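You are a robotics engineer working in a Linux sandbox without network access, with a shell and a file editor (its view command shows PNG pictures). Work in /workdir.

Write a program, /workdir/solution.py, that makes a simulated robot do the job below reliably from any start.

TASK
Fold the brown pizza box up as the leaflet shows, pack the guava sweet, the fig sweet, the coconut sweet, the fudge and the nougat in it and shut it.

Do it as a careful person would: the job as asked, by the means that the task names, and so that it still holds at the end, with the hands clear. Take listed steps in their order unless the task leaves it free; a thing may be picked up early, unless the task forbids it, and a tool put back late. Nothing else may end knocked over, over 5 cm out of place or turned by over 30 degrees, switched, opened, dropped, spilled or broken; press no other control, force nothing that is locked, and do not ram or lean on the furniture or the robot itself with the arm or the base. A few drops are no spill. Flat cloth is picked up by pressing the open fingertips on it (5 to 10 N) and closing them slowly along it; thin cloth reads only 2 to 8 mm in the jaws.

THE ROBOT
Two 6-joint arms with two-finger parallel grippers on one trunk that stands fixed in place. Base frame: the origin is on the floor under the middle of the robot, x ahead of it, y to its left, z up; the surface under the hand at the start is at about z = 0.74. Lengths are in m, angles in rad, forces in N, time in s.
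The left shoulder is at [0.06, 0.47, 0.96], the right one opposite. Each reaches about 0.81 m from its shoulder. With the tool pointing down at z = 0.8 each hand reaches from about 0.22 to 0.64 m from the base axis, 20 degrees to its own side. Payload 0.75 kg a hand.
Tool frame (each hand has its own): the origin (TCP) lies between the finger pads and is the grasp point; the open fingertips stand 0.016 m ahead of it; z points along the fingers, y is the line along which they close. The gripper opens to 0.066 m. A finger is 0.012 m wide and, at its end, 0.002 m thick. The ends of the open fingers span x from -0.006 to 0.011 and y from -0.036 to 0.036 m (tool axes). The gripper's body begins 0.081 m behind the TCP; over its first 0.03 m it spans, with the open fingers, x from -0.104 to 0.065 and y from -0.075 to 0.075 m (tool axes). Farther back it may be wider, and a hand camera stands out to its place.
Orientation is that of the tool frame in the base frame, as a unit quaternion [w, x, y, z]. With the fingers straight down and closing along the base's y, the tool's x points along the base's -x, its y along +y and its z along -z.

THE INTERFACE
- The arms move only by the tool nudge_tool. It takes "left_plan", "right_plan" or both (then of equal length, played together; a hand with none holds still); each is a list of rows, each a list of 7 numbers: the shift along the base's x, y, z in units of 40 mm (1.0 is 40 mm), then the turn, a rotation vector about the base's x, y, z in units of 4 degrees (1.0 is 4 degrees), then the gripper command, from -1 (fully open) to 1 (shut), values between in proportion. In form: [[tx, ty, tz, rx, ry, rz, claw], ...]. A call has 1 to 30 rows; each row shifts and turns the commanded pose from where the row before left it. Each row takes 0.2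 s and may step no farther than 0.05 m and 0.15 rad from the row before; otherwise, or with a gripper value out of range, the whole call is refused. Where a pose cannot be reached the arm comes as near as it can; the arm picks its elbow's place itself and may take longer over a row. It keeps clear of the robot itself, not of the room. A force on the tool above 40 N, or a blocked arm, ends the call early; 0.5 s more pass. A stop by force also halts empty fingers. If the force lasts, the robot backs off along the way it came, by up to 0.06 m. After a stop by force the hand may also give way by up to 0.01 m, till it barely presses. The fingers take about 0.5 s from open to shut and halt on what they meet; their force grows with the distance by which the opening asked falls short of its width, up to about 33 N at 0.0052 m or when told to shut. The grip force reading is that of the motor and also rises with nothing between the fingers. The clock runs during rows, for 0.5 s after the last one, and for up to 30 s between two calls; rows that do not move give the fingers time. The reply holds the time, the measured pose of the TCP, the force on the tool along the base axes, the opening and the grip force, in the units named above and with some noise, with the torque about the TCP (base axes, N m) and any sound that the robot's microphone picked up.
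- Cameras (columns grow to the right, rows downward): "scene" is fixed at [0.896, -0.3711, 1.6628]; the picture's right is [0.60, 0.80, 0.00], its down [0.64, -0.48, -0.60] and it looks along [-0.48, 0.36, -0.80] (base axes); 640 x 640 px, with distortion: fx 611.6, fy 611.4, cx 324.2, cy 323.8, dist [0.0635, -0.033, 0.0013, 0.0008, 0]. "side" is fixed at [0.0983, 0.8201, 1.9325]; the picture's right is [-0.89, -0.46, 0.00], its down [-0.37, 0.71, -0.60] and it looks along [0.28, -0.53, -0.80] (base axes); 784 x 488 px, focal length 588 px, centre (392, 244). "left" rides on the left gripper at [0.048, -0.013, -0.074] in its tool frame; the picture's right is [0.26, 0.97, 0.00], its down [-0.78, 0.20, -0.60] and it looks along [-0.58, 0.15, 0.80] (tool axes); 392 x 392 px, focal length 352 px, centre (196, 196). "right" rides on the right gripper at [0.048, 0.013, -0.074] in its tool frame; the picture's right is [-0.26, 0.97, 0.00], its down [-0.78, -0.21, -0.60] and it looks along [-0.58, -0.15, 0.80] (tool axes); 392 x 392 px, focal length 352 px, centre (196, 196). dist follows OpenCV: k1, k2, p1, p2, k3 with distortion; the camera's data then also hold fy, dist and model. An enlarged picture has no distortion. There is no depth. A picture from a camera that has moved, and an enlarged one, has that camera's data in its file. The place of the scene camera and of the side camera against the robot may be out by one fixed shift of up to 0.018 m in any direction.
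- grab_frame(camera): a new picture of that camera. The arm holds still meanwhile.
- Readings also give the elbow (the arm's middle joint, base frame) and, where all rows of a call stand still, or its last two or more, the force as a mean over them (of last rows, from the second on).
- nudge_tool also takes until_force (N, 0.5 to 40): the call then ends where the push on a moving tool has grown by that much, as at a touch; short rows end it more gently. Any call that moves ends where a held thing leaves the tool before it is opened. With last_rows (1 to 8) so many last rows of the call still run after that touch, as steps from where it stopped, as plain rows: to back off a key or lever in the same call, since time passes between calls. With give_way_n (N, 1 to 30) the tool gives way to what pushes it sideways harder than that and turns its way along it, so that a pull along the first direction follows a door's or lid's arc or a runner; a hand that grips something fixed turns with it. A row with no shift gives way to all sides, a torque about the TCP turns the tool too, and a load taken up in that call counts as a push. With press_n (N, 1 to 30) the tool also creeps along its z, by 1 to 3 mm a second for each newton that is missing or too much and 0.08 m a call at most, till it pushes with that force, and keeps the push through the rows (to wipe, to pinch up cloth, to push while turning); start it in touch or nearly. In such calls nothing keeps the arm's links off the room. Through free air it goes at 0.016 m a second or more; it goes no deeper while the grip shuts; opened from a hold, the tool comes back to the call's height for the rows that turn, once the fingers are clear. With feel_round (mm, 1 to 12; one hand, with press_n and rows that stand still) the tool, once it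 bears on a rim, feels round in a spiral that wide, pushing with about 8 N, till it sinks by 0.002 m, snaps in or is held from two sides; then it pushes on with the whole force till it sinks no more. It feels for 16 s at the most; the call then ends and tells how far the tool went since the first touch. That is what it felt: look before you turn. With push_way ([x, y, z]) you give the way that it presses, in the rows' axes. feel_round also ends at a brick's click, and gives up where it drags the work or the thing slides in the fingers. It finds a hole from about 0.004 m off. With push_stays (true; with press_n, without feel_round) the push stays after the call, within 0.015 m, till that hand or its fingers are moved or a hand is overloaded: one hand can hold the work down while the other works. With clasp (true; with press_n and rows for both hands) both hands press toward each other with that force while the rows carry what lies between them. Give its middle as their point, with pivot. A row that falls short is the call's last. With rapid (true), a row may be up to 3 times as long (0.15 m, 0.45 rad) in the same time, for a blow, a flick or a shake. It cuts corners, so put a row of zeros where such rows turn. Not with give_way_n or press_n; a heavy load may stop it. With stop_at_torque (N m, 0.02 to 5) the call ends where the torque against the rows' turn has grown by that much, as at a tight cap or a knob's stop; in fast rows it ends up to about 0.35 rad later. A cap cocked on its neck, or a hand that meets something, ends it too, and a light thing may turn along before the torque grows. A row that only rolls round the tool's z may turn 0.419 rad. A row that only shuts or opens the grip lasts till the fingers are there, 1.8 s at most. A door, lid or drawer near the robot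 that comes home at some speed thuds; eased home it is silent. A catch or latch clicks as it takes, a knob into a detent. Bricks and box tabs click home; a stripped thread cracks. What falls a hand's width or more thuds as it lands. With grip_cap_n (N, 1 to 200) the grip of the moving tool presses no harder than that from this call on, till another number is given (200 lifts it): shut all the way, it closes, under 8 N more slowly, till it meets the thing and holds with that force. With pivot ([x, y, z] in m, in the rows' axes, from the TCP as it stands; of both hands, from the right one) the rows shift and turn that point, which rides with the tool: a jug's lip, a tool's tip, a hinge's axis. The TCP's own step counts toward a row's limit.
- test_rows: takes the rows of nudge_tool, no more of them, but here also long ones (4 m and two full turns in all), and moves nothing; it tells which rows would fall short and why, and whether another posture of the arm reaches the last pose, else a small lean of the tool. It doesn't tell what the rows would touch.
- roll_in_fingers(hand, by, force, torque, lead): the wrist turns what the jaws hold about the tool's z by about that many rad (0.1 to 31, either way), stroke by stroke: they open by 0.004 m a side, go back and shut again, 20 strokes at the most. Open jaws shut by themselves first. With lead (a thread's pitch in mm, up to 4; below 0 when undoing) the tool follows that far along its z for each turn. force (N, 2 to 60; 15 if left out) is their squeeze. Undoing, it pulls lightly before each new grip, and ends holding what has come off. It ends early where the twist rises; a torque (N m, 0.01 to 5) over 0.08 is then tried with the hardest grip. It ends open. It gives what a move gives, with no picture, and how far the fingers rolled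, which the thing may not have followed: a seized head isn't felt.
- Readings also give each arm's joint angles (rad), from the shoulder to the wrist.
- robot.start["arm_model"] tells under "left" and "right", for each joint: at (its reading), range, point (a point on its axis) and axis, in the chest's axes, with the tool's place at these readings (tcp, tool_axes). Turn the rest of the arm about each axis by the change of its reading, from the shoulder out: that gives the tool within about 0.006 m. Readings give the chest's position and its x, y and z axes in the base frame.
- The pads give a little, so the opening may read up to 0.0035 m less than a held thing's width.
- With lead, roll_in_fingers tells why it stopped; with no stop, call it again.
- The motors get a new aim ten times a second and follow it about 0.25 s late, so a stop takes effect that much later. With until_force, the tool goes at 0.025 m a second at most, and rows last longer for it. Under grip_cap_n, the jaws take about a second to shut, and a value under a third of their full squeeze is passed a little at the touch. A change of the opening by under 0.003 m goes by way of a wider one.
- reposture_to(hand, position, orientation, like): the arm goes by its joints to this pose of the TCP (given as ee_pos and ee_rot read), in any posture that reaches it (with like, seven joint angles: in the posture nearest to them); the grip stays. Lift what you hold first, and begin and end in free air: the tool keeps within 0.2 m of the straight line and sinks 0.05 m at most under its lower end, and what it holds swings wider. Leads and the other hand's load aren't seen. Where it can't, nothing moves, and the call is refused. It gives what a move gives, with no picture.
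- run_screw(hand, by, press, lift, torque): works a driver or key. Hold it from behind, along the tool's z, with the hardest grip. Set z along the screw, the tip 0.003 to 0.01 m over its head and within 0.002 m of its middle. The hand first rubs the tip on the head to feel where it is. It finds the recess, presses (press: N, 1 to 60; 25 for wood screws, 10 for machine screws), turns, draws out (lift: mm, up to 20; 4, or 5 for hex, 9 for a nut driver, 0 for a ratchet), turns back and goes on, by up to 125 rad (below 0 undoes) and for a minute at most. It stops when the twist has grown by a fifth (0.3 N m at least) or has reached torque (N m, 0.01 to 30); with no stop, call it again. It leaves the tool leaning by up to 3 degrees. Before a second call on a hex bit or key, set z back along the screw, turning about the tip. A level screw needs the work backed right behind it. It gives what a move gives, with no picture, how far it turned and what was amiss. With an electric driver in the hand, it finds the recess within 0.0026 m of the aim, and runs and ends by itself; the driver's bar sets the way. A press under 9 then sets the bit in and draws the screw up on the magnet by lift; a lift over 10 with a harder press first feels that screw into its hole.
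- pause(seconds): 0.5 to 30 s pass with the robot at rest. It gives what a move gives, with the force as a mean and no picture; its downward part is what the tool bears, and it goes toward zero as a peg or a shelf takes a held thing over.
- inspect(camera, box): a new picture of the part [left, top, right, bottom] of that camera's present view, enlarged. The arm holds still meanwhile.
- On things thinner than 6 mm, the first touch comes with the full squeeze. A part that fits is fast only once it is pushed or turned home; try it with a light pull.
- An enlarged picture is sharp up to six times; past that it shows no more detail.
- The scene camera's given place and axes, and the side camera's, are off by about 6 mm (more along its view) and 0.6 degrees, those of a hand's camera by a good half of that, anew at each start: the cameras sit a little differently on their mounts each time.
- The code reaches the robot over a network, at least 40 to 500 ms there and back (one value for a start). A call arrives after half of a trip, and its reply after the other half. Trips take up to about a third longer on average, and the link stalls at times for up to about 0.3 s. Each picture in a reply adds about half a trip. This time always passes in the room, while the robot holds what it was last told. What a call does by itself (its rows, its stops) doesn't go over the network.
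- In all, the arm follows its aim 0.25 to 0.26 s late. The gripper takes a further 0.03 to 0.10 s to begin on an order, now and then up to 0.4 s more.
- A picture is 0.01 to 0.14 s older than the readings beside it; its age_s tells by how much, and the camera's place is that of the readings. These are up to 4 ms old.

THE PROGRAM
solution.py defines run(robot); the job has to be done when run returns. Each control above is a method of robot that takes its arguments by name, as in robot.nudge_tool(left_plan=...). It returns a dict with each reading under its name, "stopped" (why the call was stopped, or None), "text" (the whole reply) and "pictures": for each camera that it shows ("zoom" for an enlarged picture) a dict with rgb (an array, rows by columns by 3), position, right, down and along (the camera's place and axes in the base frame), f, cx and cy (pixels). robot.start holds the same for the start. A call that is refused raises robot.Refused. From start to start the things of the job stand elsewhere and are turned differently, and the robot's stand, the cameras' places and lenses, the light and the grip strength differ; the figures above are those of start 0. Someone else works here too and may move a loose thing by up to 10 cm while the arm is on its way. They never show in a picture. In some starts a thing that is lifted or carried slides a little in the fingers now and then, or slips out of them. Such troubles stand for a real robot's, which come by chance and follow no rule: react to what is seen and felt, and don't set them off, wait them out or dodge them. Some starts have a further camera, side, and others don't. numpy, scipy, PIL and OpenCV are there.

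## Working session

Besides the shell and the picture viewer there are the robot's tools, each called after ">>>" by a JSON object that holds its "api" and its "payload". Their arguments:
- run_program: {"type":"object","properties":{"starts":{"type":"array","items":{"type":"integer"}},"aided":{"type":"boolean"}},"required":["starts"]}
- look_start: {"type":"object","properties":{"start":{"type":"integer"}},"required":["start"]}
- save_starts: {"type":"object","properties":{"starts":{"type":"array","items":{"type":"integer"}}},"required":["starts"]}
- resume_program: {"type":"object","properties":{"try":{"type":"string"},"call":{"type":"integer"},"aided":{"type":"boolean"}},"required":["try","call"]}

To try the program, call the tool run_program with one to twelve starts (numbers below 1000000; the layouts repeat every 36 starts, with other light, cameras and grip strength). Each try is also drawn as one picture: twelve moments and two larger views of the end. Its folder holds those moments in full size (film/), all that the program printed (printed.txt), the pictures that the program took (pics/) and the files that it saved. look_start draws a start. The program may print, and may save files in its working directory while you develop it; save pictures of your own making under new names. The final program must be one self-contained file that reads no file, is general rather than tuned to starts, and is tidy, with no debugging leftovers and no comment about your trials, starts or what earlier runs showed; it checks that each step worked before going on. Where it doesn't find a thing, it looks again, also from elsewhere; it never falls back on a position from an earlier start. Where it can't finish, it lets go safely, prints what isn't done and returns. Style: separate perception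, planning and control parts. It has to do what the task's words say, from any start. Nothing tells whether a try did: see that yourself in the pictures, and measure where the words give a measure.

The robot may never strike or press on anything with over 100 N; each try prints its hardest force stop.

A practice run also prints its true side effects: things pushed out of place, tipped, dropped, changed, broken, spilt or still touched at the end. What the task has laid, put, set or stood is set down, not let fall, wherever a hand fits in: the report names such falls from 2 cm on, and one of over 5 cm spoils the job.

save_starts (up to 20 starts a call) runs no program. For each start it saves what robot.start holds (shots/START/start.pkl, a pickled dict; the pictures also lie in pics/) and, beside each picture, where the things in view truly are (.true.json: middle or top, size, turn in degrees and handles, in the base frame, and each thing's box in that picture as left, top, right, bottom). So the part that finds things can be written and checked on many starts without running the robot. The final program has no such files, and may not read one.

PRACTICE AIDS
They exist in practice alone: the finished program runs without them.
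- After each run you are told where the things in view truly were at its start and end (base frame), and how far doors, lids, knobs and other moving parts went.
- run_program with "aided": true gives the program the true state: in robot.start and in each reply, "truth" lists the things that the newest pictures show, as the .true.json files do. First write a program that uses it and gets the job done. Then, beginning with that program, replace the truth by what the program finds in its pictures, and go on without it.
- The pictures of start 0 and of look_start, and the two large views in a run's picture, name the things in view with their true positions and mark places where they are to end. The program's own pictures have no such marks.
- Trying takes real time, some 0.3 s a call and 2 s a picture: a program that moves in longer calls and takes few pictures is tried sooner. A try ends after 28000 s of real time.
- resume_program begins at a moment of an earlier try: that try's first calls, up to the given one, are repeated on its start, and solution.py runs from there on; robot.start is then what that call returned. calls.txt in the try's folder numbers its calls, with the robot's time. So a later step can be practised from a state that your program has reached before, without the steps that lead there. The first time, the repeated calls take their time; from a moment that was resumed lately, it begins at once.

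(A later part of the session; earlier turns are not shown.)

```bash
cd /workdir; cat src/c_vision.py
```

```text
# ---------------------------------------------------------------- perception

TABLE = 0.74
TABLE_TINT = np.array([-0.16, -0.23, 4.8])
OPEN = 0.066
FINGER = np.array([(7.9, 0.6, 16.2), (-1.7, 0.6, 16.2), (-16.3, 0.6, -53), (23.8, 25.9, -53), (7.9, 1.5, 16.2)]) * MM


def solid(mask):
    """A mask without its specks and thin lines."""
    return cv2.morphologyEx(mask.astype(np.uint8), cv2.MORPH_OPEN, np.ones((7, 7))) > 0


class Picture:
    """A picture without distortion, the colours that matter in it, and the camera's place."""

    def __init__(self, data):
        rgb, self.f = np.ascontiguousarray(data['rgb']), float(data['f'])
        self.centre = np.array([data['cx'], data['cy']]) - 0.5
        if 'dist' in data:
            lens, plain = (np.array([[self.f, 0, self.centre[0]], [0, fy, self.centre[1]], [0, 0, 1]])
                           for fy in (data.get('fy', self.f), self.f))
            rgb = cv2.undistort(rgb, lens, np.array(data['dist'], float), None, plain)
        self.size = np.array(rgb.shape[1::-1])
        self.position = np.array(data['position'], float)
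        self.axes = Rotation.from_matrix(np.stack([data['right'], data['down'], data['along']], 1)).as_matrix()
        self.rgb = cv2.GaussianBlur(rgb.astype(np.float32), (0, 0), 0.8) + 4
        smooth = cv2.GaussianBlur(self.rgb, (0, 0), 1.2)
        redness, blueness = np.log(smooth[..., 0] / smooth[..., 1]), np.log(smooth[..., 2] / smooth[..., 1])
        self.table = (redness < -0.04) & (blueness < -0.09)
        tint = np.dstack([redness, blueness, np.log(smooth.mean(2))])
        self.tint = tint - (np.median(tint[self.table], 0) if self.table.mean() > 0.02 else TABLE_TINT)
        floor = solid((self.tint @ [1, 0.8, 0] > 0.395) & (self.tint[..., 0] < 0.6) & (np.abs(self.tint[..., 1] - 0.05) < 0.1))
        self.bare = self.table | floor
        self.card = ((redness > np.where(smooth[..., 0] < 85, 0.11, 0.03)) & (redness < 0.5) & (blueness < -0.09)
                     & (blueness > -0.6) & ~floor)
        self.card_light = np.log(np.maximum(self.rgb @ [2, -1, 0], 20)) - 0.7 * cv2.GaussianBlur(floor * 1.0, (0, 0), 1)
        self.hidden = cv2.dilate(solid(~self.bare & ~self.card).astype(np.uint8), np.ones((7, 7))) > 0
        self.fingers = np.zeros(self.hidden.shape, bool)

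    def pixels(self, points):
        seen = (points - self.position) @ self.axes
        return self.centre + self.f * seen[..., :2] / np.maximum(seen[..., 2:], 1e-3)

    def inside(self, uv, margin=2):
        return ((uv >= margin) & (uv <= self.size - 1 - margin)).all(-1)

    def at(self, image, uv):
        uv = np.clip(uv, -1, 2000).astype(np.float32).reshape(-1, uv.shape[-2], 2)
        return cv2.remap(image.astype(np.float32), uv[..., 0], uv[..., 1], cv2.INTER_LINEAR,
                         borderMode=cv2.BORDER_REPLICATE)

    def outline(self, corners):
        return cv2.convexHull(np.clip(self.pixels(corners), -3000, 3000).astype(np.float32))[:, 0]

    def covered(self, bodies, margin):
        """The pixels in which these convex bodies show, with a margin."""
        mask = np.zeros(self.hidden.shape, np.uint8)
        for corners in bodies:
            cv2.fillConvexPoly(mask, np.round(self.outline(corners)).astype(np.int32), 1)
        return cv2.dilate(mask, np.ones((2 * margin + 1,) * 2)) > 0


def normals_in(picture, points, along, outward):
    """The pixels of points on edges, and the edges' outward normals in the picture."""
    uv = picture.pixels(points)
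    tangent = picture.pixels(points + along * MM) - uv
    normal = tangent[:, ::-1] * [1, -1] / (np.linalg.norm(tangent, axis=1)[:, None] + 1e-9)
    return uv, normal * np.sign(((picture.pixels(points + outward * MM) - uv) * normal).sum(1))[:, None]


def falls_across(picture, image, uv, normal, reach):
    """By how much the image falls along each normal, pixel by pixel from -reach to reach."""
    steps = np.arange(-reach - 1.0, reach + 2)
    profile = picture.at(image, uv[:, None] + normal[:, None] * steps[:, None])
    return profile[:, :-2] - profile[:, 2:]


def strongest(falls):
    """Offset and strength of the best edge in each row, near ones preferred."""
    reach = falls.shape[1] // 2
    offsets, rows = np.arange(-reach, reach + 1), np.arange(len(falls))
    best = np.clip((falls * (1 - 0.5 * (offsets / reach) ** 2)).argmax(1), 1, 2 * reach - 1)
    before, peak, after = falls[rows, best - 1], falls[rows, best], falls[rows, best + 1]
    fine = np.clip(0.5 * (before - after) / np.minimum(before - 2 * peak + after, -1e-6), -0.5, 0.5)
    return offsets[best] + fine, np.where((peak >= before) & (peak >= after), peak, 0)


class Edges:
    """The cut edges and the outer folds of a box that a picture should show, and where it does show them."""

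    def __init__(self, picture, box, reach, panels=None):
        self.picture = picture
        R = box.frames()[0]
        cut, faces = SHEET.neighbour == SHEET.owner, R[:, :, 2]
        keep = cut | ((faces[SHEET.owner] * faces[SHEET.neighbour]).sum(1) < 0.8)
        if panels is not None:
            keep &= np.isin(SHEET.owner, [NAMES.index(name) for name in panels])
        owner, points, cut = SHEET.owner[keep], SHEET.points[keep].copy(), cut[keep]
        face, outward = faces[owner], np.einsum('nij,nj->ni', R[owner], SHEET.outward[keep])
        to_eye = picture.position - box.place(owner, points)
        distance = np.linalg.norm(to_eye, axis=1)
        facing = (face * to_eye).sum(1) / distance
        points[:, 2] = np.sign(facing) * CARD / 2
        places = box.place(owner, points)
        uv, normal = normals_in(picture, places, np.cross(face, outward), outward)
        hits = box.hits(picture.position, places + outward * MM)
        hits[owner, np.arange(len(owner))] = np.inf
        nearest = hits.min(0)
        seen = (np.where(cut, nearest > 1 - 0.001 / distance, np.isinf(nearest) & (facing < 0)) & (np.abs(facing) > 0.12)
                & picture.inside(uv, 3) & (picture.at(picture.hidden, uv)[0] < 0.5))
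        either = (np.isfinite(nearest) & ((outward * to_eye).sum(1) < 0.1 * distance))[seen]
        self.owner, self.points, self.normal, uv = owner[seen], points[seen], normal[seen], uv[seen]
        self.spacing = np.minimum(picture.f * 0.004 / distance[seen] / 6, 1)
        self.offset = self.strength = np.zeros(0)
        if seen.any():
            falls = falls_across(picture, picture.card_light, uv, self.normal, reach)
            self.offset, self.strength = strongest(np.where(either[:, None], 1.5 * np.abs(falls), falls))
        self.uv = uv + self.normal * self.offset[:, None]
        self.found = self.strength > 0.08
        if seen.any():
            self.found &= (picture.at(picture.hidden, self.uv)[0] < 0.5) & picture.inside(self.uv)
            self.found &= picture.at(picture.card, self.uv - 3 * self.normal)[0] > 0.4

    def misses(self, box):
        """How far, in pixels, the box's edges lie from those found."""
        misses = ((self.picture.pixels(box.place(self.owner, self.points)) - self.uv) * self.normal).sum(1)
        return misses[self.found]


class Fingers:
    """The outlines of a hand's own fingers in its picture; they tell how the camera sits on the hand."""

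    def __init__(self, view, reach):
        lines = []
        for s in (-1, 1):
            y = s * (view.opening / MM / 2 + 0.6)
            for a, b, out, part in (((7.9, y, 16.2), (-1.7, y, 16.2), (0, 0, 1), np.linspace(0.2, 0.8, 5)),
                                    ((-1.7, y, 16.2), (-9.1, y, -18.8), (-1, 0, 0), np.linspace(0.05, 1, 8)),
                                    ((7.9, y + s * 0.9, 16.2), (12.5, y + s * 8.1, -3.8), (1, 0, 0.3), np.linspace(0.1, 1, 7))):
                a, b = np.array(a) * MM, np.array(b) * MM
                lines += [[a + (b - a) * u, unit(b - a), out] for u in part]
        self.view = view
        self.points, along, outward = np.array(lines).transpose(1, 0, 2)
        p, R = view.tool
        uv, self.normal = normals_in(view, p + self.points @ R.T, along @ R.T, outward @ R.T)
        light, colour = view.rgb.max(2), view.rgb.max(2) - view.rgb.min(2)
        dark = -np.clip(np.maximum(light - 54, 0) / 50 + np.maximum(colour / 20 - 0.25, 0), 0, 1.2)
        offset, strength = strongest(falls_across(view, dark, uv, self.normal, reach))
        self.uv, self.found = uv + self.normal * offset[:, None], (strength > 0.25) & view.inside(uv)

    def misses(self):
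        p, R = self.view.tool
        return ((self.view.pixels(p + self.points @ R.T) - self.uv) * self.normal).sum(1)[self.found]


class Calibration:
    """How an arm and its camera truly sit: joint zeros, give under the arm's weight, the camera's mount."""

    SPREAD = np.r_[[0.02, 0.03, 0.03, 0.04, 0.05, 0.05], [0.003, 0.003], [0.003] * 3, [0.004] * 3]

    def __init__(self, kinematics):
        self.kinematics, self.values = kinematics, np.zeros(14)

    def joint_errors(self, q):
        errors = self.values[:6].copy()
        errors[1:3] += self.values[6:8] * self.kinematics.weight_torques(q)[1:3]
        return errors


class HandView(Picture):
    """A picture of a hand's camera, placed by the arm's calibration."""

    def __init__(self, data, calibration, q, opening):
        super().__init__(data)
        self.calibration, self.q, self.opening = calibration, q.copy(), opening
        p, R = calibration.kinematics.pose(q)
        self.mount = (self.position - p) @ R, R.T @ self.axes
        self.place()
        p, R = self.tool
        self.fingers = self.covered([p + (FINGER + [0, opening / 2, 0]) * [1, s, 1] @ R.T for s in (-1, 1)], 4)
        self.hidden |= self.fingers

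    def place(self):
        values = self.calibration.values
        self.tool = p, R = self.calibration.kinematics.pose(self.q + self.calibration.joint_errors(self.q))
        self.position, self.axes = p + R @ (self.mount[0] + values[8:11]), R @ turn(values[11:]) @ self.mount[1]


def robust_fit(misses, x, prior, spread, scale, rounds=3):
    """Gauss-Newton with outliers weighed down and a Gaussian prior."""
    x = np.array(x, float)
    for _ in range(rounds):
        r = misses(x)
        J = np.stack([(misses(x + 1e-5 * e) - r) / 1e-5 for e in np.eye(len(x))], 1)
        weights = 1 / (1 + (r / scale) ** 2) ** 2 / (3 * scale) ** 2
        normal = J.T @ (J * weights[:, None]) + np.diag(1 / spread ** 2)
        x -= np.linalg.solve(normal, J.T @ (weights * r) + (x - prior) / spread ** 2)
    return x


def calibrate(views, box, reaches):
    """Fits the arms' calibrations and the flat blank's place to hand pictures of it."""
    arms = list({id(view.calibration): view.calibration for view in views}.values())
    names = ['x', 'y', 'z', 'yaw']

    def apply(x):
        for i, arm in enumerate(arms):
            if (arm.values != x[4 + 14 * i:18 + 14 * i]).any():
                arm.values = x[4 + 14 * i:18 + 14 * i].copy()
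                for view in views:
                    if view.calibration is arm:
                        view.place()
        return box.changed(dict(zip(names, x)))

    def misses(x):
        blank = apply(x)
        return np.concatenate([e.misses(blank) for e in edges] + [f.misses() for f in fingers])

    x = np.r_[[box[n] for n in names], np.concatenate([arm.values for arm in arms])]
    prior = np.r_[x[:2], TABLE, x[3], np.zeros(14 * len(arms))]
    spread = np.r_[0.03, 0.03, 0.001, 0.1, np.tile(Calibration.SPREAD, len(arms))]
    for reach in reaches:
        edges = [Edges(view, apply(x), reach) for view in views]
        fingers = [Fingers(view, min(reach, 25)) for view in views]
        x = robust_fit(misses, x, prior, spread, reach / 2.5, 2)
    return apply(x)


def agreement(views, box, panels=None, reach=3):
    """How many of the box's edge points the pictures bear out, and how many they should show."""
    edges = [Edges(view, box, reach, panels) for view in views]
    return (sum(e.spacing[e.found & (np.abs(e.offset) < reach - 0.6)].sum() for e in edges),
            sum(e.spacing.sum() for e in edges))


def with_children(*names):
    return [panel for name in names for panel in [name] + with_children(*(n for n in NAMES if PANELS[n][0] == name))]


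def support(views, box, panels=None):
    """How well the pictures bear out these panels' edges; those that should show and do not count against it."""
    edges = [Edges(view, box, 4, panels) for view in views]
    lines = sum((e.spacing * (np.minimum(e.strength / 0.25, 1) * e.found * (1 - (e.offset / 5) ** 2) - 0.25)).sum() for e in edges)
    return lines + sum((view.covered(box.sheets(), 0) & ~view.hidden).ravel() @ (view.card * 1.0 - view.bare).ravel() for view in views) / 100


def track(views, box, spreads, reaches, panels=None):
    """Fits the named values of the box to the pictures."""
    names = list(spreads)
    x = prior = np.array([box[n] for n in names])
    for reach in reaches:
        edges = [Edges(view, box.changed(dict(zip(names, x))), reach, panels) for view in views]
        x = robust_fit(lambda x: np.concatenate([e.misses(box.changed(dict(zip(names, x)))) for e in edges]),
                       x, prior, np.array(list(spreads.values())), reach / 2.5, 2)
    return box.changed(dict(zip(names, x)))


class Plan:
    """The table seen from above, as a grid."""

    CORNER, CELL, SHAPE = np.array([0.0, -0.8]), 0.004, (230, 400)

    def __init__(self):
        cells = np.stack(np.meshgrid(*map(np.arange, self.SHAPE), indexing='ij'), -1)
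        self.xy = self.CORNER + cells * self.CELL
        self.within_reach = (self.xy[..., 0] > 0.17) & (np.hypot(self.xy[..., 0] - 0.06, np.abs(self.xy[..., 1]) - 0.4) < 0.8)

    def of(self, picture, image, z=TABLE):
        """An image of a picture laid on the table, and which cells the picture shows."""
        points = np.concatenate([self.xy, np.full((*self.SHAPE, 1), z)], -1)
        uv = picture.pixels(points)
        seen = picture.inside(uv) & ((points - picture.position) @ picture.axes[:, 2] > 0.05)
        return picture.at(image, uv) * seen, seen


PLAN = Plan()


def find_box(pictures, box, turns):
    """The rough place of a box that is folded like this one and turned from it by one of these angles."""
    evidence = [PLAN.of(picture, (picture.card & ~picture.hidden) * 1.0 - picture.bare)[0] for picture in pictures]
    middle, reach = box.point(0, 85, 0), np.arange(-45, 46) * 2 * PLAN.CELL
    around = middle + np.stack(np.meshgrid(reach, reach, [0], indexing='ij'), -1).reshape(-1, 3)
    margin, best = cv2.getStructuringElement(cv2.MORPH_ELLIPSE, (21, 21)), (-np.inf, None)
    for yaw in box['yaw'] + turns:
        corner = middle - turn(UP * yaw) @ [0, 0.085, 0]
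        turned, scores = box.changed(dict(x=corner[0], y=corner[1], yaw=yaw)), 0
        for picture, image in zip(pictures, evidence):
            inside = np.isfinite(turned.hits(picture.position, around).min(0)).reshape(91, 91).astype(np.float32)
            inside = cv2.resize(inside, (181, 181))
            scores += cv2.filter2D(image, -1, 2 * inside - cv2.dilate(inside, margin), borderType=cv2.BORDER_CONSTANT)
        cell = np.unravel_index(scores.argmax(), PLAN.SHAPE)
        if scores[cell] > best[0]:
            x, y = corner[:2] + PLAN.xy[cell] - middle[:2]
            best = scores[cell], turned.changed(dict(x=x, y=y))
    return best[1]


def share(views, box, panels=None):
    found, expected = agreement(views, box, panels)
    return found / (expected + 10)


def locate(views, box, panels, wide):
    """The box where the pictures show these panels; a wide search also finds it if it has been pushed away."""
    def fitted(start):
        return track(views, start, dict(x=0.01, y=0.01, yaw=0.06), (30, 20, 12, 7, 4, 3), panels)

    best = fitted(box)
    if wide:
        starts = [box.changed({name: box[name] + s * step}) for name, step in (('x', 0.012), ('y', 0.012), ('y', 0.03), ('yaw', 0.07))
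                  for s in (-1, 1)]
        starts.append(find_box(views, box, np.arange(-45, 46, 3) * DEG))
        best = max([best] + [fitted(start) for start in starts], key=lambda each: agreement(views, each, panels)[0])
    return best


def measure(views, box, choices, wide=False):
    """The box as the pictures show it. Each of the choices lists the ways in which some creases may now stand."""
    loose = with_children(*(name for ways in choices for name in ways[0]))
    box = locate(views, box, [name for name in NAMES if name not in loose], wide)
    for index, ways in enumerate(choices):
        own = with_children(*ways[0])
        later = with_children(*(name for each in choices[index + 1:] for name in each[0]))
        states = sorted([box] + [box.changed(way) for way in ways], key=lambda state: -support(views, state, own))
        panels = [name for name in NAMES if name in own or name not in later]
        spreads = dict(x=0.003, y=0.003, yaw=0.02, **dict.fromkeys(ways[0], 2 * DEG))
        box = max((track(views, state, spreads, (8, 4), panels) for state in states[:1 if index else 8]),
                  key=lambda state: support(views, state, panels))
    free = {name: 2 * DEG for ways in choices for name in ways[0]}
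    return track(views, box, dict(x=0.003, y=0.003, yaw=0.02, **free), (6, 4, 3))


def angles_of(name, low, high, step=3):
    return [{name: degrees * DEG} for degrees in np.arange(low, high + 1, step)]


# size in mm; the ranges of redness, blueness and brightness against the table's
SWEETS = {'guava sweet': ((58, 38, 26), (0.58, 9), (-0.1, 0.3), (-9, 9)),
          'fig sweet': ((50, 40, 28), (0.22, 9), (0.33, 9), (-9, 9)),
          'coconut sweet': ((54, 36, 22), (-9, 0.05), (0.25, 9), (-9, 9)),
          'fudge': ((56, 36, 24), (0.15, 9), (-9, -0.35), (-9, 9)),
          'nougat': ((60, 32, 24), (0.13, 0.38), (-0.18, 0.12), (-9, -0.15))}
CUBE = np.array([(x, y, z) for x in (-0.5, 0.5) for y in (-0.5, 0.5) for z in (0, 1)])


class Sweet:
    """A sweet as it lies: the middle of its foot, its turn, and its length, width and height."""

    def __init__(self, name, foot, yaw, size):
        self.name, self.foot, self.yaw, self.size = name, np.array(foot, float), yaw, np.array(size, float)
        self.axes = turn(UP * yaw)

    def moved(self, foot, yaw):
        return Sweet(self.name, foot, yaw, self.size)

    def corners(self):
        return self.foot + CUBE * self.size @ self.axes.T

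    def distances(self, points):
        """How far these points lie outside it; inside they count below zero."""
        beyond = np.abs((points - self.foot - UP * self.size[2] / 2) @ self.axes) - self.size / 2
        return np.linalg.norm(np.maximum(beyond, 0), axis=-1) + np.minimum(beyond.max(-1), 0)


def lettered(picture):
    """The pixels where light letters stand close together on a dark ground."""
    light, size = picture.tint[..., 2].astype(np.float32), int(picture.f * 0.0035 / (picture.position[2] - TABLE)) * 2 + 3
    disc = cv2.getStructuringElement(cv2.MORPH_ELLIPSE, (size, size))
    dark = cv2.morphologyEx(light, cv2.MORPH_OPEN, disc)
    letters = (light - dark > 0.3) & (dark < -0.35) & (np.abs(picture.tint[..., 0] - 0.25) < 0.12) & (np.abs(picture.tint[..., 1] + 0.04) < 0.14)
    return cv2.morphologyEx(cv2.morphologyEx(letters.astype(np.uint8), cv2.MORPH_CLOSE, disc, iterations=2), cv2.MORPH_OPEN, disc) > 0


class SweetImage:
    """Which pixels of a picture speak for one of the sweets, and which against it."""

    def __init__(self, picture, name, box):
        def coloured(name):
            low, high = np.array(SWEETS[name][1:]).T
            return ((picture.tint > low) & (picture.tint < high)).all(2)

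        self.picture, on_box = picture, picture.covered(box.sheets(), 3)
        self.own = (np.where(on_box, lettered(picture), coloured(name)) if name == 'nougat' else coloured(name)) & ~picture.fingers
        own = cv2.morphologyEx(self.own.astype(np.uint8), cv2.MORPH_CLOSE, np.ones((7, 7))) > 0
        others = np.any([coloured(other) for other in SWEETS if other not in (name, 'nougat')], 0)
        ground = (np.abs(picture.tint[..., :2]) < 0.1).all(2) | (on_box & picture.card)
        weights = np.select([picture.fingers, own, ground, others], [0, 1, -1, -0.2], 0.4)
        self.sums = [np.cumsum(image, 1, dtype=np.float32) - image / 2 for image in (weights, own * 1.0, ~picture.fingers * 1.0)]

    def within(self, sweet, count=1):
        """Sums over a sweet's outline (of the weights, of its colour, of what is in sight), and the outline's area."""
        corners = self.picture.outline(sweet.corners())
        sides = np.roll(corners, -1, 0) - corners
        uv = corners[:, None] + sides[:, None] * np.linspace(0.025, 0.975, 20)[:, None]
        rise = sides[:, 1:] / 20 * (np.abs(uv[..., 1] - self.picture.size[1] / 2) < self.picture.size[1] / 2)
        return [(self.picture.at(image, uv) * rise).sum() for image in self.sums[:count]], cv2.contourArea(corners) + 1


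def fit_sweet(images, start):
    """The sweet where it best fills what the pictures show of it, and how well it does, from -1 to 1."""
    def at(x):
        return start.moved(start.foot + [x[0] * MM, x[1] * MM, 0], x[2] * 2 * DEG)

    def cost(x):
        return -sum(image.within(at(x))[0][0] for image in images)

    def search(x):
        return optimize.minimize(cost, x, method='Nelder-Mead', options=dict(
            initial_simplex=np.r_[[x], x + 6 * np.eye(3)], xatol=0.1, fatol=np.inf))

    turns = sorted((np.array([0, 0, half]) for half in np.arange(0, 90, 15.0)), key=cost)
    sweet = at(search(min((search(x) for x in turns[:3]), key=lambda result: result.fun).x).x)
    sums, areas = zip(*(image.within(sweet, 3) for image in images))
    filled, coloured, shown = np.sum(sums, 0)
    wider = Sweet(sweet.name, sweet.foot, sweet.yaw, sweet.size + [0.012, 0.012, 0.005])
    around, _, shown_around = np.sum([image.within(wider, 3)[0] for image in images], 0) - [filled, coloured, shown]
    if max(each[2] / area for each, area in zip(sums, areas)) < 0.6 or coloured < 0.2 * shown:
        return sweet, -1.0
    return sweet, (filled / shown - around / max(shown_around, 1)) / 2


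def find_sweet(pictures, name, box, near=None):
    """A sweet as these pictures show it, or None. With `near`, only the table within 0.16 m of that place is searched."""
    images, total, count = [SweetImage(picture, name, box) for picture in pictures], 0, 0.5
    for image in images:
        own, seen = PLAN.of(image.picture, image.own, TABLE + 0.018)
        total, count = total + own, count + seen * (PLAN.of(image.picture, image.picture.fingers, TABLE + 0.018)[0] < 0.5)
    evidence = cv2.blur(total / count, (8, 8)) - cv2.blur(total / count, (25, 25))
    evidence *= PLAN.within_reach if near is None else np.linalg.norm(PLAN.xy - near[:2], axis=2) < 0.16
    size, fits = np.array(SWEETS[name][0]) * MM, []
    for _ in range(9 if near is None else 3):
        cell = np.unravel_index(evidence.argmax(), PLAN.SHAPE)
        if evidence[cell] < 0.05:
            break
        foot = np.r_[PLAN.xy[cell], TABLE]
        foot[2] += CARD * (SHEET.panel_at(box.local(foot)[:2] * MM) == 0)
        showing = [image for image in images if image.picture.inside(image.picture.pixels(foot), -20)]
        for order, doubt in (((0, 1, 2), 0), ((0, 2, 1), 0.06), ((1, 2, 0), 0.08)):
            sweet, quality = fit_sweet(showing, Sweet(name, foot, 0, size[list(order)]))
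            fits.append((quality - doubt, sweet))
            if quality > 0.85:
                return sweet
        evidence *= np.linalg.norm(PLAN.xy - foot[:2], axis=2) > 0.05
    quality, sweet = max(fits, key=lambda fit: fit[0], default=(-1, None))
    return sweet if quality > 0.45 else None


class Ground:
    """Where the table is free, and how far each place is from the things that stand on it beyond the box."""

    def __init__(self, pictures, box, sweets):
        free = np.any([PLAN.of(picture, picture.table & ~picture.fingers)[0] > 0.9 for picture in pictures], 0)
        places = np.dstack([PLAN.xy, np.full(PLAN.SHAPE, TABLE)])
        known = (SHEET.panel_at(box.local(places)[..., :2] * MM) != 255) | np.any([s.distances(places) < 0.004 for s in sweets], 0)
        taken = cv2.morphologyEx((~free & ~known).astype(np.uint8), cv2.MORPH_OPEN, cv2.getStructuringElement(cv2.MORPH_ELLIPSE, (13, 13)))
        beyond = (taken > 0) & (PLAN.xy[..., 0] > 0.47) & (np.abs(PLAN.xy[..., 1]) < 0.5)
        self.room, self.headroom = ((ndimage.distance_transform_edt(~mask) - ndimage.distance_transform_edt(mask)) * PLAN.CELL
                                    for mask in (taken > 0, beyond))

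    @staticmethod
    def at(image, points):
        return ndimage.map_coordinates(image, np.moveaxis((points[..., :2] - PLAN.CORNER) / PLAN.CELL, -1, 0), order=1, mode='nearest')
```

```bash
cd /workdir; cat src/f_job.py
```

```text
FULL_GRIP, SOFT_GRIP = 200, 5


class Job:
    """Folds the box, packs it and shuts it, and looks after each step whether it has worked."""

    def __init__(self, robot):
        self.robot, self.hands = robot, Hands(robot)
        self.arms, self.box, self.room, self.sweets, self.packed = self.hands.arms, None, None, {}, {}
        self.failed = {name: [] for name in SWEETS}
        self.folded = self.shut = False

    def run(self):
        self.survey()
        steps = leaflet(self.box) + [Pack(), ShutLid(self.box)]
        for index in range(len(steps) - 2):
            self.perform(steps[index:])
        self.folded = True
        self.pack(steps[-2:])
        self.perform(steps[-1:])
        self.shut = True

    def left_to_do(self):
        parts = {'fold the box': self.folded, 'click the tabs of the front wall home': 'click' in self.hands.heard,
                 **{'pack the ' + name: name in self.packed for name in SWEETS}, 'shut the box': self.shut}
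        return [part for part, done in parts.items() if not done]

    def perform(self, steps):
        """Repeats the first of these steps until the pictures show it done."""
        step = steps[0]
        work = {FoldFlap: self.fold_flap, TuckEar: self.tuck_ear, TrueWall: self.true_wall, RollFront: self.fold_front,
                ShutLid: self.shut_lid}[type(step)]
        margin = 0.0
        for _ in range(7):
            if step.done(self.box):
                return
            for earlier in step.to_check_again(self.box):
                self.overview(earlier, earlier.choices())
                self.perform([earlier] + steps)
            if not self.attempt(lambda: (self.make_ready(steps, margin), work(step))):
                margin += 0.004
            self.overview(step, step.choices())
        if not step.done(self.box):
            raise Unfinished(f'the {step.name} did not stay in place')

    def attempt(self, work):
        """Does some work; after a setback, frees the hands and tells so."""
        try:
            work()
            return True
        except Setback:
            self.hands.regain(0.04)
            return False

    # looking

    def views_from(self, poses, height):
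        """A picture of each of these hands from its pose."""
        for _ in range(3):
            goals = {self.arms[hand]: self.arms[hand].nearest(pose) for hand, pose in poses.items()}
            if self.attempt(lambda: self.hands.go(goals, height, grip_cap_n=FULL_GRIP)):
                break
        return [self.hands.view(self.arms[hand]) for hand in poses]

    def scan(self, aside=0.0):
        poses = zip(*(scan_poses(hand, aside) for hand in self.arms))
        return [view for pair in poses for view in self.views_from(dict(zip(self.arms, pair)), 0.2)]

    def survey(self):
        """Finds the blank, calibrates the arms on it, and then finds the sweets and the free table."""
        fixed = [Picture(data) for name, data in self.robot.start['pictures'].items() if name not in self.arms]
        for target, heading in (((0.38, 0), 90), ((0.44, 0), 60), ((0.33, 0), 75)):
            views = self.views_from({hand: looking_at(hand, np.r_[target, TABLE], 0.24, heading) for hand in self.arms}, 0.2)
            box = calibrate(views, find_box(views + fixed, Box(0.4, 0, TABLE, 0), np.arange(0, 360, 4) * DEG), (50, 35, 24))
            for pair in zip(*(survey_poses(box, hand) for hand in self.arms)):
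                views += self.views_from(dict(zip(self.arms, pair)), 0)
            self.box = calibrate(views, box, (60, 45, 30, 20, 13, 8, 5, 3, 3))
            for arm in self.arms.values():
                arm.goal = arm.pose()
            if share(views, self.box) > 0.6:
                break
            fixed = [Picture(self.robot.grab_frame(camera='scene')['pictures']['scene'])]
        else:
            raise Unfinished('the flat box was not found')
        scanned = self.scan()
        for name in SWEETS:
            sweet = find_sweet(scanned + views[:2], name, self.box) or find_sweet(views + fixed, name, self.box)
            if sweet:
                self.sweets[name] = sweet
            else:
                self.attempt(lambda: self.search(name))
        self.room = Room(Ground(scanned + views + fixed, self.box, self.sweets.values()),
                         {hand: arm.kinematics for hand, arm in self.arms.items()})

    def measured(self, views, choices=()):
        """The box as these pictures show it, searched for more widely if they do not bear out its last place."""
        box = measure(views, self.box, choices)
        if share(views, box) < 0.55:
            box = max(box, measure(views, self.box, choices, wide=True), key=lambda each: support(views, each))
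        return box

    def overview(self, step, choices=()):
        """Both hands look at the box from above its ends, and from higher up if it is not where it should be."""
        views = []
        for higher, lean in ((0, 5), (60, 0), (30, -8)):
            poses = {hand: watching(self.box, hand, 0, y, step.height + higher, lean)
                     for hand, y in zip(hands_for(self.box), (-60, step.watch))}
            views += self.views_from(poses, 0.8 * step.height * MM)
            box = self.measured(views, choices)
            if share(views, box) > 0.42:
                break
        self.box = box

    def look(self, arm, choices=(), higher=0.0):
        """A hand looks at the part of the box that it is about to touch or has just touched, and perhaps again from higher up."""
        views = [self.hands.view(arm)]
        if higher:
            views += self.views_from({arm.name: arm.goal.raised(higher)}, 0)
        for wide in (False, True)[:len(views)]:
            box = measure(views, self.box, choices, wide)
            found, expected = agreement(views, box)
            if found > (0.5 if wide else 0.3) * expected - 5:
                self.box = box
                return
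        raise Setback('the box is not where it was')

    def approach(self, arm, pose, height=0.07):
        self.hands.go({arm: pose}, height, grip_cap_n=FULL_GRIP)
        self.hands.settle(arm)
        self.look(arm)

    def expect(self, degrees):
        self.box = self.box.changed({name: angle * DEG for name, angle in degrees.items()})

    # placing the box

    def make_ready(self, steps, margin):
        """Drags the box to where the hands can do the next step, with the sweets out of its way."""
        for _ in range(6 if lid_angle(self.box) < 10 else 0):
            goal = self.room.place_for(steps, self.box, margin)
            blocking = [name for name, sweet in self.sweets.items()
                        if in_the_way(sweet, self.box, goal or self.box) and len(self.failed[name]) < 4]
            if blocking and not self.packed:
                for name in blocking:
                    self.park(name)
                self.overview(steps[0])
            if goal is None:
                return
            self.drag(goal)
            self.overview(steps[0])

    def drag(self, goal, push=7):
        """Both hands press on the card and slide it over the table."""
        spots = {self.arms[hand]: spot for hand, spot in self.room.drag_spots(self.box, goal).items()}
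        way = goal.point(0, 0, 0) - self.box.point(0, 0, 0)
        count = 2 + int(np.linalg.norm(way) / 0.01 + abs(goal['yaw'] - self.box['yaw']) / 0.05)
        x, y, _ = goal.point(0, 0, 0) + way * min(0.2, 0.007 / (np.linalg.norm(way) + 1e-6))
        paths = {arm: [holding(each, arm.name, *spot, 0.05, push) for each in on_the_way(self.box, goal.changed(dict(x=x, y=y)), count)]
                 for arm, spot in spots.items()}
        self.hands.go({arm: path[0].raised(0.007) for arm, path in paths.items()}, wait=0)
        self.hands.play({arm: through(arm.goal, [path[0].raised(0.003), path[0]], 0.02) for arm, path in paths.items()})
        self.hands.play({arm: [pose.but(push=pose.push + unit(pose.tip - before.tip + 1e-9) * 0.6 * push)
                               for before, pose in zip(path, path[1:])] for arm, path in paths.items()}, wait=0)
        self.box = goal
        for _ in range(2):
            lags = {arm: (path[-1].tip - arm.pose().tip) * [1, 1, 0] for arm, path in paths.items()}
            if max(np.linalg.norm(lag) for lag in lags.values()) > 0.003:
                self.hands.play({arm: through(arm.goal, [arm.goal.but(tip=arm.goal.tip + lag)], 0.005)
                                 for arm, lag in lags.items()}, wait=0)

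    def hold(self, step):
        """The other hand presses the card on the table."""
        arm, pose = self.arms[step.holder], holding(self.box, step.holder, *step.hold)
        self.hands.play({arm: arm.way_to(pose.raised(0.007), 0.085) + through(pose.raised(0.007), [pose.raised(0.002), pose])})

    # folding

    def pinch(self, arm, flap, tilt, roll, ease):
        """Pinches a flap's edge up; gives the change of tilt that the jaws' reading calls for."""
        self.approach(arm, Pinch(self.box, flap, arm.name, tilt).open(7))
        pinch = Pinch(self.box, flap, arm.name, tilt)
        self.hands.move(arm, pinch.open(3), pinch.open(-0.5, 14), wait=0)
        self.hands.play({arm: [pinch.open(-0.5, 14, 0)]}, grip_cap_n=10, wait=0)
        least = max(arm.opening - 0.005, (flap.width + 1) * MM)
        if arm.opening > least:
            self.hands.play({arm: pinch.levelling(arm.opening)}, wait=0)
        edge_missed, tip_slid = arm.opening < (flap.width - 12) * MM, arm.opening <= least
        if not tip_slid:
            push = np.clip(720 / np.linalg.norm(arm.force), 18, 27) - ease
            self.hands.play({arm: pinch.rolling(arm.opening, roll, push)}, wait=0, grip_cap_n=16)
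        last, gap = arm.goal, min(OPEN, arm.opening + 0.005)
        self.hands.play({arm: [last.but(push=last.push / 2), last.raised(0.003).but(gap=gap), last.raised(0.02).but(gap=gap)]}, wait=0)
        self.hands.move(arm, pinch.open(45), grip_cap_n=FULL_GRIP)
        return -0.5 if edge_missed else 0.35 if tip_slid else 0.0

    def lift_edge(self, arm, flap, roll, height):
        """Pinches a flap until its edge stays high enough above the table for a finger to get at it."""
        tilt, ease = -2.9 if flap.width > 50 else -3.3, 0
        for tries in range(7):
            if flap.edge(self.box)[1] > (height if tries < 3 else min(height, 7)):
                return
            if tries == 6:
                raise Setback('the edge stays down')
            try:
                tilt = np.clip(tilt + self.pinch(arm, flap, tilt, roll, ease), -4.3, -2.2)
            except Slip:
                tilt -= 0.2
                self.hands.regain(0.04)
            except Overload:
                ease = min(ease + 3, 6)
                self.hands.regain(0.04)
            self.look(arm, [angles_of(flap.last, -2, 22)], 0.07)

    def fold_flap(self, step):
        arm = self.arms[step.hand]
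        self.lift_edge(arm, step.lift, 27, 9)
        now = min(self.box[step.name] / DEG, 88)

        def start():
            pose = step.path(self.box, [now], now)[0]
            return pose.raised(0.001).but(tip=pose.tip + self.box.way(*step.flap.out, 0) * 0.006 + UP * 0.001)

        self.hands.go({arm: start().raised(0.05)}, 0.07, wait=0)
        self.hold(step)
        self.hands.move(arm, start())
        self.hands.settle(arm)
        self.look(arm)
        path, rest = step.path(self.box, between(now, step.goal, 7), now), set_after(step.goal)
        path.append(path[-1].but(push=path[-1].push + unit(path[-1].push) * step.extra))
        self.hands.play({arm: [start(), path[0]] + path}, wait=step.dwell)
        back = step.path(self.box, between(step.goal, max(now, rest - 10), 20), rest)
        self.expect({step.name: rest + 5})
        step.least -= 1
        self.hands.play({arm: back + through(back[-1], [back[-1].raised(0.04)])}, wait=0)

    def tuck_ear(self, step):
        arm, now = self.arms[step.hand], self.box[step.name] / DEG
        angles = between(min(now - 18, 60), step.goal, 10)
        self.hold(step)
        self.approach(arm, ear_path(self.box, step.name, arm.name, angles[:1], now)[0])
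        self.hands.play({arm: ear_path(self.box, step.name, arm.name, angles, now)}, wait=5)
        back = ear_path(self.box, step.name, arm.name, between(step.goal, 68, 20), set_after(step.goal))
        self.expect({step.name: 88})
        self.hands.play({arm: back + through(back[-1], [back[-1].raised(0.05)])}, wait=0)

    def true_wall(self, step):
        arm, aim = self.arms[step.hand], step.next_aim(self.box)
        self.hold(step)
        self.approach(arm, wall_pose(self.box, step.name, arm.name, aim, 48).raised(0.02))
        wide = wall_pose(self.box, step.name, arm.name, aim, 48)
        self.hands.move(arm, wide, step=0.01)
        self.hands.settle(arm)
        self.expect({step.name: step.BEST})
        self.hands.persist(arm, [wide.but(gap=gap * MM) for gap in (36, 24, 16, 10, 4, 4, 4, 4, 14, 30, 30)])
        self.hands.move(arm, arm.goal.raised(0.04), wait=0)

    def fold_front(self, step):
        if not step.rolled_in(self.box):
            self.roll_front(step)
        if step.rolled_in(self.box):
            self.press_front_down(step)

    def roll_front(self, step):
        arm, hands = self.arms[step.hand], self.hands
        if self.box['front wall'] < 8 * DEG:
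            self.lift_edge(arm, step.lift, 31, 6)
        hands.go({arm: watching(self.box, arm.name, 0, -160, 90, 22)}, 0.11, wait=0)
        self.hold(step)
        self.look(arm, [angles_of('inner wall', 4, 22)] if self.box['front wall'] < 8 * DEG else ())
        if self.box['front wall'] < 38 * DEG:
            self.raise_front(arm)
        else:
            start = (gather_path(self.box, arm.name) if step.top_folded else wipe_path(self.box, arm.name, CREASING))[0]
            self.approach(arm, start.but(tip=start.tip + self.box.way(0, -0.03, 0.012)), 0.11)
        if step.top_folded:
            path = gather_path(self.box, arm.name)
            hands.persist(arm, through(arm.goal, path[:1], 0.008) + path[1:])
        if step.top_folded or self.catch_ears(arm):
            self.fold_in(arm)
            step.top_folded = 0.006 < arm.opening < 0.016
            if step.top_folded:
                self.seat_tabs(arm)
        if 'click' in hands.heard:
            self.expect(dict.fromkeys(FRONT + ('left side', 'right side', 'left front ear', 'right front ear'), 90))
        else:
            self.leave_front(arm)

    def raise_front(self, arm):
        self.approach(arm, raise_front_path(self.box, arm.name)[0].raised(0.012), 0.11)
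        path = raise_front_path(self.box, arm.name)
        self.hands.move(arm, path[0], step=0.008)
        self.hands.settle(arm)
        self.hands.play({arm: path[1:]}, wait=0)
        self.expect({'front wall': 46})
        start = wipe_path(self.box, arm.name, CREASING)[0]
        self.hands.move(arm, start.but(tip=start.tip + self.box.way(0, -0.012, 0.012)), step=0.012)

    def catch_ears(self, arm):
        """Creases the wall's top and presses the strip down, easing off whenever it lands on the ears; tells whether it got past them."""
        path = wipe_path(self.box, arm.name, CREASING)
        way_in = through(arm.goal, path[:1], 0.008) + path[1:]
        for inwards in (0, -3, -6, 3):
            path = catch_path(self.box, arm.name, inwards)
            way_in = way_in or [pose.but(push=pose.push / 2) for pose in path[-2::-2]] + [path[0].raised(0.002)] * 3
            self.hands.persist(arm, way_in + path + path[-1:])
            if arm.pose().tip[2] < path[-1].tip[2] + 0.005:
                return True
            way_in = []
        return False

    def fold_in(self, arm):
        """Wipes the inner wall down and shuts the jaws on the two walls."""
        path = wipe_path(self.box, arm.name, FOLDING)
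        self.hands.persist(arm, through(arm.goal, path[:1], 0.004) + path[1:]
                           + through(path[-1], [astride(self.box, arm.name, -99, 7, ASTRIDE, 0, 5)], 0.004))
        self.hands.persist(arm, [astride(self.box, arm.name, -98.5, 6, gap, 0, 3) for gap in (27, 20, 13)]
                           + [pinching_front(self.box, arm.name, 6, 2)] * 2)

    def seat_tabs(self, arm):
        """The shut jaws stroke the two walls down until the tabs click into their slots."""
        hands, stroke = self.hands, partial(pinching_front, self.box, arm.name)
        for squeeze in (9, 12, 14, 14):
            if 'click' in hands.heard:
                break
            hands.persist(arm, through(arm.goal, [stroke(18, -8)], 0.004), grip_cap_n=4)
            down = [stroke(18, 0), stroke(16, 2 * squeeze), stroke(8, 2 * squeeze)]
            hands.persist(arm, down[:1] * 2 + through(down[0], down[1:], 0.003), grip_cap_n=squeeze)
        letting_go = through(arm.goal, [stroke(10, 0)], 0.004) + [astride(self.box, arm.name, -108, 10, 30, 0)] * 4
        self.attempt(lambda: hands.persist(arm, letting_go))

    def leave_front(self, arm):
        """The open hand leaves a strip that is not fast by the way that it springs back."""
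        low = self.box.local(arm.goal.tip)[2] < 20
        places = ((-108, 10, 30, 0), (-122, 14, 66, 12), (-145, 26, 66, 32)) if low else ((-160, 40, 32, 32),)
        self.hands.move(arm, *(astride(self.box, arm.name, *place) for place in places + ((-160, 80, 66, 32),)), step=0.01, wait=0)

    def press_front_down(self, step):
        arm, holder = self.arms[step.hand], self.arms[step.holder]
        on_top = Pose.at(self.box.point(0, -91.5, 52), leaning(self.box, arm.name, (0, 0), (1, 0)), 0.06, push=16)
        step.presses_left -= 1
        self.hands.go({holder: watching(self.box, holder.name, 0, step.watch)}, wait=0)
        self.approach(arm, on_top.raised(0.012), 0.075)
        on_top = on_top.but(tip=self.box.point(0, -91.5, 52))
        self.hands.move(arm, on_top.raised(0.003), on_top, step=0.006)
        if 'click' in self.hands.heard:
            step.presses_left = 0

    def lift_lid(self, step):
        """Raises the lid by its flap, so that its end stays high enough for the fingers to get behind it."""
        arm, now = self.arms[step.hand], lid_angle(self.box)
        self.approach(arm, lid_lift_path(self.box, arm.name, [now])[0].but(gap=0.03).backed(0.035), 0.1)
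        up, down = (lid_lift_path(self.box, arm.name, angles) for angles in (between(now, 70, 4), between(70, 26, 8)))
        self.hands.move(arm, up[0].but(gap=0.03), step=0.012)
        self.hands.play({arm: up[:1]}, grip_cap_n=10)
        self.hands.persist(arm, up + up[-1:] * 12 + down)
        free = arm.goal.but(gap=0.04)
        self.hands.play({arm: [free] * 3 + through(free, [free.backed(0.04)], 0.015)}, grip_cap_n=FULL_GRIP, wait=0)
        self.box = lid_at(self.box, 18)

    def back_front(self, step):
        arm, stop = self.arms[step.holder], backing(self.box, step.holder)
        self.hands.go({arm: stop.backed(0.02)}, 0.1)
        self.hands.settle(arm)
        self.hands.move(arm, stop, step=0.01)

    def swing_lid(self, step):
        """One hand pushes the lid nearly shut and lets it spring back, so that it stays about upright."""
        arm, now = self.arms[step.hand], lid_angle(self.box)
        path = lid_swing_path(self.box, arm.name, np.r_[between(now - 4, step.AJAR, 5), [step.AJAR] * 4, between(step.AJAR, 75, 12)])
        first, last = (pose.but(tip=pose.tip + self.box.way(0, 0.03, 0), push=NO_PUSH) for pose in (path[0], path[-1]))
        self.back_front(step)
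        self.hands.go({arm: first}, first.tip[2] - TABLE + 0.08)
        self.hands.settle(arm)
        self.box = self.box.changed(lid_state(50, 28))
        self.hands.play({arm: through(first, path[:1], 0.01) + path + through(path[-1], [last, last.raised(0.03)])}, wait=0)

    def hold_ajar(self, step):
        """The open rear hand brings the lid down until it is ajar; gives the way by which that hand came."""
        arm, first = self.arms[step.hand], min(lid_angle(self.box), 100) - 5
        path = [fork_pose(self.box, arm.name, degrees) for degrees in between(first, step.AJAR, 4)]
        outside = path[0].but(tip=path[0].tip + self.box.way(0, 0.045 + 0.11 * np.cos(first * DEG), 0), push=NO_PUSH)
        self.back_front(step)
        self.hands.go({arm: outside}, 0.26)
        self.hands.settle(arm)
        self.hands.play({arm: through(outside, path[:1], 0.015) + path})
        self.box = lid_at(self.box, step.AJAR)
        return [outside] + path

    def tuck_flap(self, step):
        """The rear hand holds the lid ajar and backs the box, while the front hand pushes the flap in."""
        rear, front, hands = self.arms[step.hand], self.arms[step.holder], self.hands
        way_in = self.hold_ajar(step)
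        hands.move(front, front.goal.backed(0.06), flap_lookout(self.box, front.name))
        self.box = measure([hands.view(front)], self.box, step.ajar_choices())
        tuck = tuck_path(self.box, front.name)
        hands.move(front, tuck[0].backed(0.015))
        hands.settle(front)
        tuck, forwards = through(front.goal, tuck[:1], 0.006) + tuck, self.box.way(0, -1, 0)
        backs = [rear.goal.but(push=rear.goal.push + forwards * max(-pose.push @ forwards, 0)) for pose in tuck]
        self.box = lid_at(self.box, 180)
        hands.play({front: tuck, rear: backs}, wait=8)
        hands.move(front, tuck[-1].raised(0.002), tuck[-1].backed(0.13), step=0.02, wait=0)
        hands.play({rear: [pose.but(push=NO_PUSH) for pose in way_in[:0:-2]] + through(way_in[1], way_in[:1])}, wait=0)

    def press_lid(self, step):
        front, rear = self.arms[step.holder], self.arms[step.hand]
        pose = lid_press_pose(self.box, front.name)
        self.hands.go({front: pose.raised(0.04), rear: watching(self.box, rear.name, 0, step.watch, step.height)}, 0.12)
        self.hands.move(front, pose.raised(0.002), pose, step=0.006, wait=10)
        self.box = lid_at(self.box, 180)
        self.hands.move(front, pose.raised(0.002), pose.raised(0.04), step=0.01, wait=0)

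    def shut_lid(self, step):
        stage = np.searchsorted([11, 58, 165], lid_angle(self.box))
        (self.lift_lid, self.swing_lid, self.tuck_flap, self.press_lid)[stage](step)

    # the sweets

    def others(self, name):
        return [sweet for sweet in self.sweets.values() if sweet.name != name]

    def search(self, name):
        """Looks for a sweet all over the table and in the box, from ever more places."""
        views = []
        for aside, height in ((0.07, 200), (0.0, 260)):
            views += self.scan(aside)
            over_box = self.views_from({hand: watching(self.box, hand, 0, y, height, 0) for hand, y in zip(hands_for(self.box), (-40, 80))}, 0.2)
            sweet = find_sweet(views, name, self.box) or find_sweet(over_box, name, self.box)
            if sweet:
                break
        sweet = sweet or find_sweet([Picture(self.robot.grab_frame(camera='scene')['pictures']['scene'])], name, self.box)
        if not sweet:
            raise Setback(f'the {name} is not in sight')
        self.sweets[name] = sweet

    def sight(self, name):
        """Brings a hand over a sweet and finds it exactly; gives the grip for it."""
        for _ in range(5):
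            if name not in self.sweets:
                self.search(name)
            known = self.sweets[name]
            grip = self.room.grip_for(known, self.box, self.others(name), self.failed[name])
            arm = self.arms[grip.hand]
            goals = {other: standby(other.name) for other in self.arms.values() if other is not arm}
            self.hands.go({**goals, arm: arm.nearest(grip.lookout(known), REACH)}, 0.1, grip_cap_n=FULL_GRIP)
            self.hands.settle(arm)
            views = [self.hands.view(arm)]
            sweet = find_sweet(views, name, self.box, known.foot)
            if not sweet:
                views += self.views_from({arm.name: arm.goal.raised(0.13)}, 0)
                sweet = find_sweet(views, name, self.box, known.foot)
            if not sweet:
                del self.sweets[name]
                continue
            self.sweets[name] = sweet
            if len(views) == 1 and np.linalg.norm(sweet.foot - known.foot) < 0.02 and abs(np.sin(sweet.yaw - known.yaw)) < 0.3:
                return grip
        raise Setback(f'the {name} was not found')

    def take(self, name, grip):
        arm, sweet = self.arms[grip.hand], self.sweets[name]
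        pose = grip.pose(sweet)
        over = pose.backed(0.02).raised(0.012)
        self.hands.play({arm: arm.travel(arm.goal, over, 0.025)})
        self.hands.settle(arm)
        self.hands.move(arm, pose, step=0.01)
        if arm.pose().tip[2] - pose.tip[2] > 0.009:
            raise Setback('a finger stands on the sweet')
        self.hands.play({arm: [pose.but(gap=0.0)]}, grip_cap_n=SOFT_GRIP, wait=0)
        if abs(arm.opening - sweet.size[grip.across]) > 0.006:
            self.hands.play({arm: [pose] * 2}, wait=0)
            raise Setback('the jaws have missed the sweet')

    def follow_box(self, grip, placed):
        """While a sweet waits over its place in the tray, the free hand sees whether the box has moved; gives the place anew."""
        arm, free = sorted(self.arms.values(), key=lambda each: each.name != grip.hand)
        self.hands.go({arm: grip.pose(placed).but(gap=0.0).raised(0.07), free: free.nearest(sentry(self.box, free.name))}, 0.075)
        views = [self.hands.view(free)]
        box = self.measured(views)
        moved = placed.moved(box.point(*self.box.local(placed.foot)), placed.yaw + box['yaw'] - self.box['yaw'])
        if np.linalg.norm(moved.foot - placed.foot) < 0.008 or share(views, box) < max(0.42, share(views, self.box) + 0.1):
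            return placed
        self.box = box
        return moved

    def put(self, grip, target):
        """Carries the held sweet to a place and sets it down there, or else back where it came from."""
        arm = self.arms[grip.hand]
        for tries in range(4):
            placed = target if tries < 3 else self.sweets[target.name]
            try:
                if Pack.holds(self.box, placed):
                    placed = target = self.follow_box(grip, placed)
                pose = grip.pose(placed).but(gap=0.0)
                self.hands.go({arm: pose.raised(0.035)}, 0.075)
                self.hands.settle(arm)
                self.hands.move(arm, pose, step=0.008)
                break
            except Slip:
                raise
            except Setback:
                self.hands.regain(0.02, keep=arm)
        if arm.opening < placed.size[grip.across] - 0.012:
            raise Slip('the sweet is gone')
        free = arm.goal.but(gap=min(arm.opening + 0.008, OPEN))
        self.hands.play({arm: [free] * 3 + through(free, [free.raised(0.015), free.raised(0.06)], 0.015)}, wait=0)
        self.sweets[placed.name] = placed

    def carry(self, name, grip, target):
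        """Takes a sweet to a place, and notes where it is then seen to lie if that is elsewhere."""
        try:
            self.take(name, grip)
        except Short:
            self.failed[name].append(grip)
            raise
        self.failed[name], grip = [], grip._replace(flip=False)
        try:
            self.put(grip, target)
        except Slip:
            self.sweets[name] = target.moved([*self.arms[grip.hand].pose().tip[:2], TABLE], target.yaw)
            raise
        placed = self.sweets[name]
        sweet = find_sweet(self.views_from({grip.hand: grip.lookout(placed).raised(0.02)}, 0), name, self.box, placed.foot)
        if sweet and np.linalg.norm(sweet.foot - placed.foot) > 0.012:
            self.sweets[name] = sweet

    def park(self, name):
        def work():
            grip = self.sight(name)
            self.carry(name, grip, self.room.parking(self.sweets[name], grip, self.box, self.others(name)))

        for _ in range(4):
            if self.attempt(work):
                return

    def pack_one(self, name, step):
        """Packs a sweet, or first sets it down near its hand if it cannot be taken straight from above."""
        grip, others = self.sight(name), self.others(name)
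        sweet, free = self.sweets[name], [each for each in step.places(self.box, grip.hand) if each not in self.packed.values()]
        if step.place_of(self.box, sweet) not in free:
            self.carry(name, grip, self.room.parking(sweet, grip, self.box, others) if grip.tilt or grip.across == 0
                       else sweet.moved(self.box.point(*free[0], 3), self.box['yaw']))
        place = step.place_of(self.box, self.sweets[name])
        if place in free:
            self.packed[name] = place

    def pack(self, steps):
        """Packs the sweets one by one, and sees to any again whose place turns out not to be in the tray."""
        step, self.box = steps[0], self.box.changed({'lid flap': FLAP_REST * DEG})
        for _ in range(3):
            self.attempt(lambda: self.make_ready(steps, 0.0))
            for name in SWEETS:
                for _ in range(5):
                    if name not in self.packed:
                        self.attempt(lambda: self.pack_one(name, step))
            self.overview(step)
            self.packed = {name: place for name, place in self.packed.items() if step.holds(self.box, self.sweets[name])}
            if len(self.packed) == len(SWEETS):
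                return

    def clear_hands(self):
        self.attempt(lambda: self.hands.go({arm: standby(hand) for hand, arm in self.arms.items()}, 0.15, grip_cap_n=FULL_GRIP))
```

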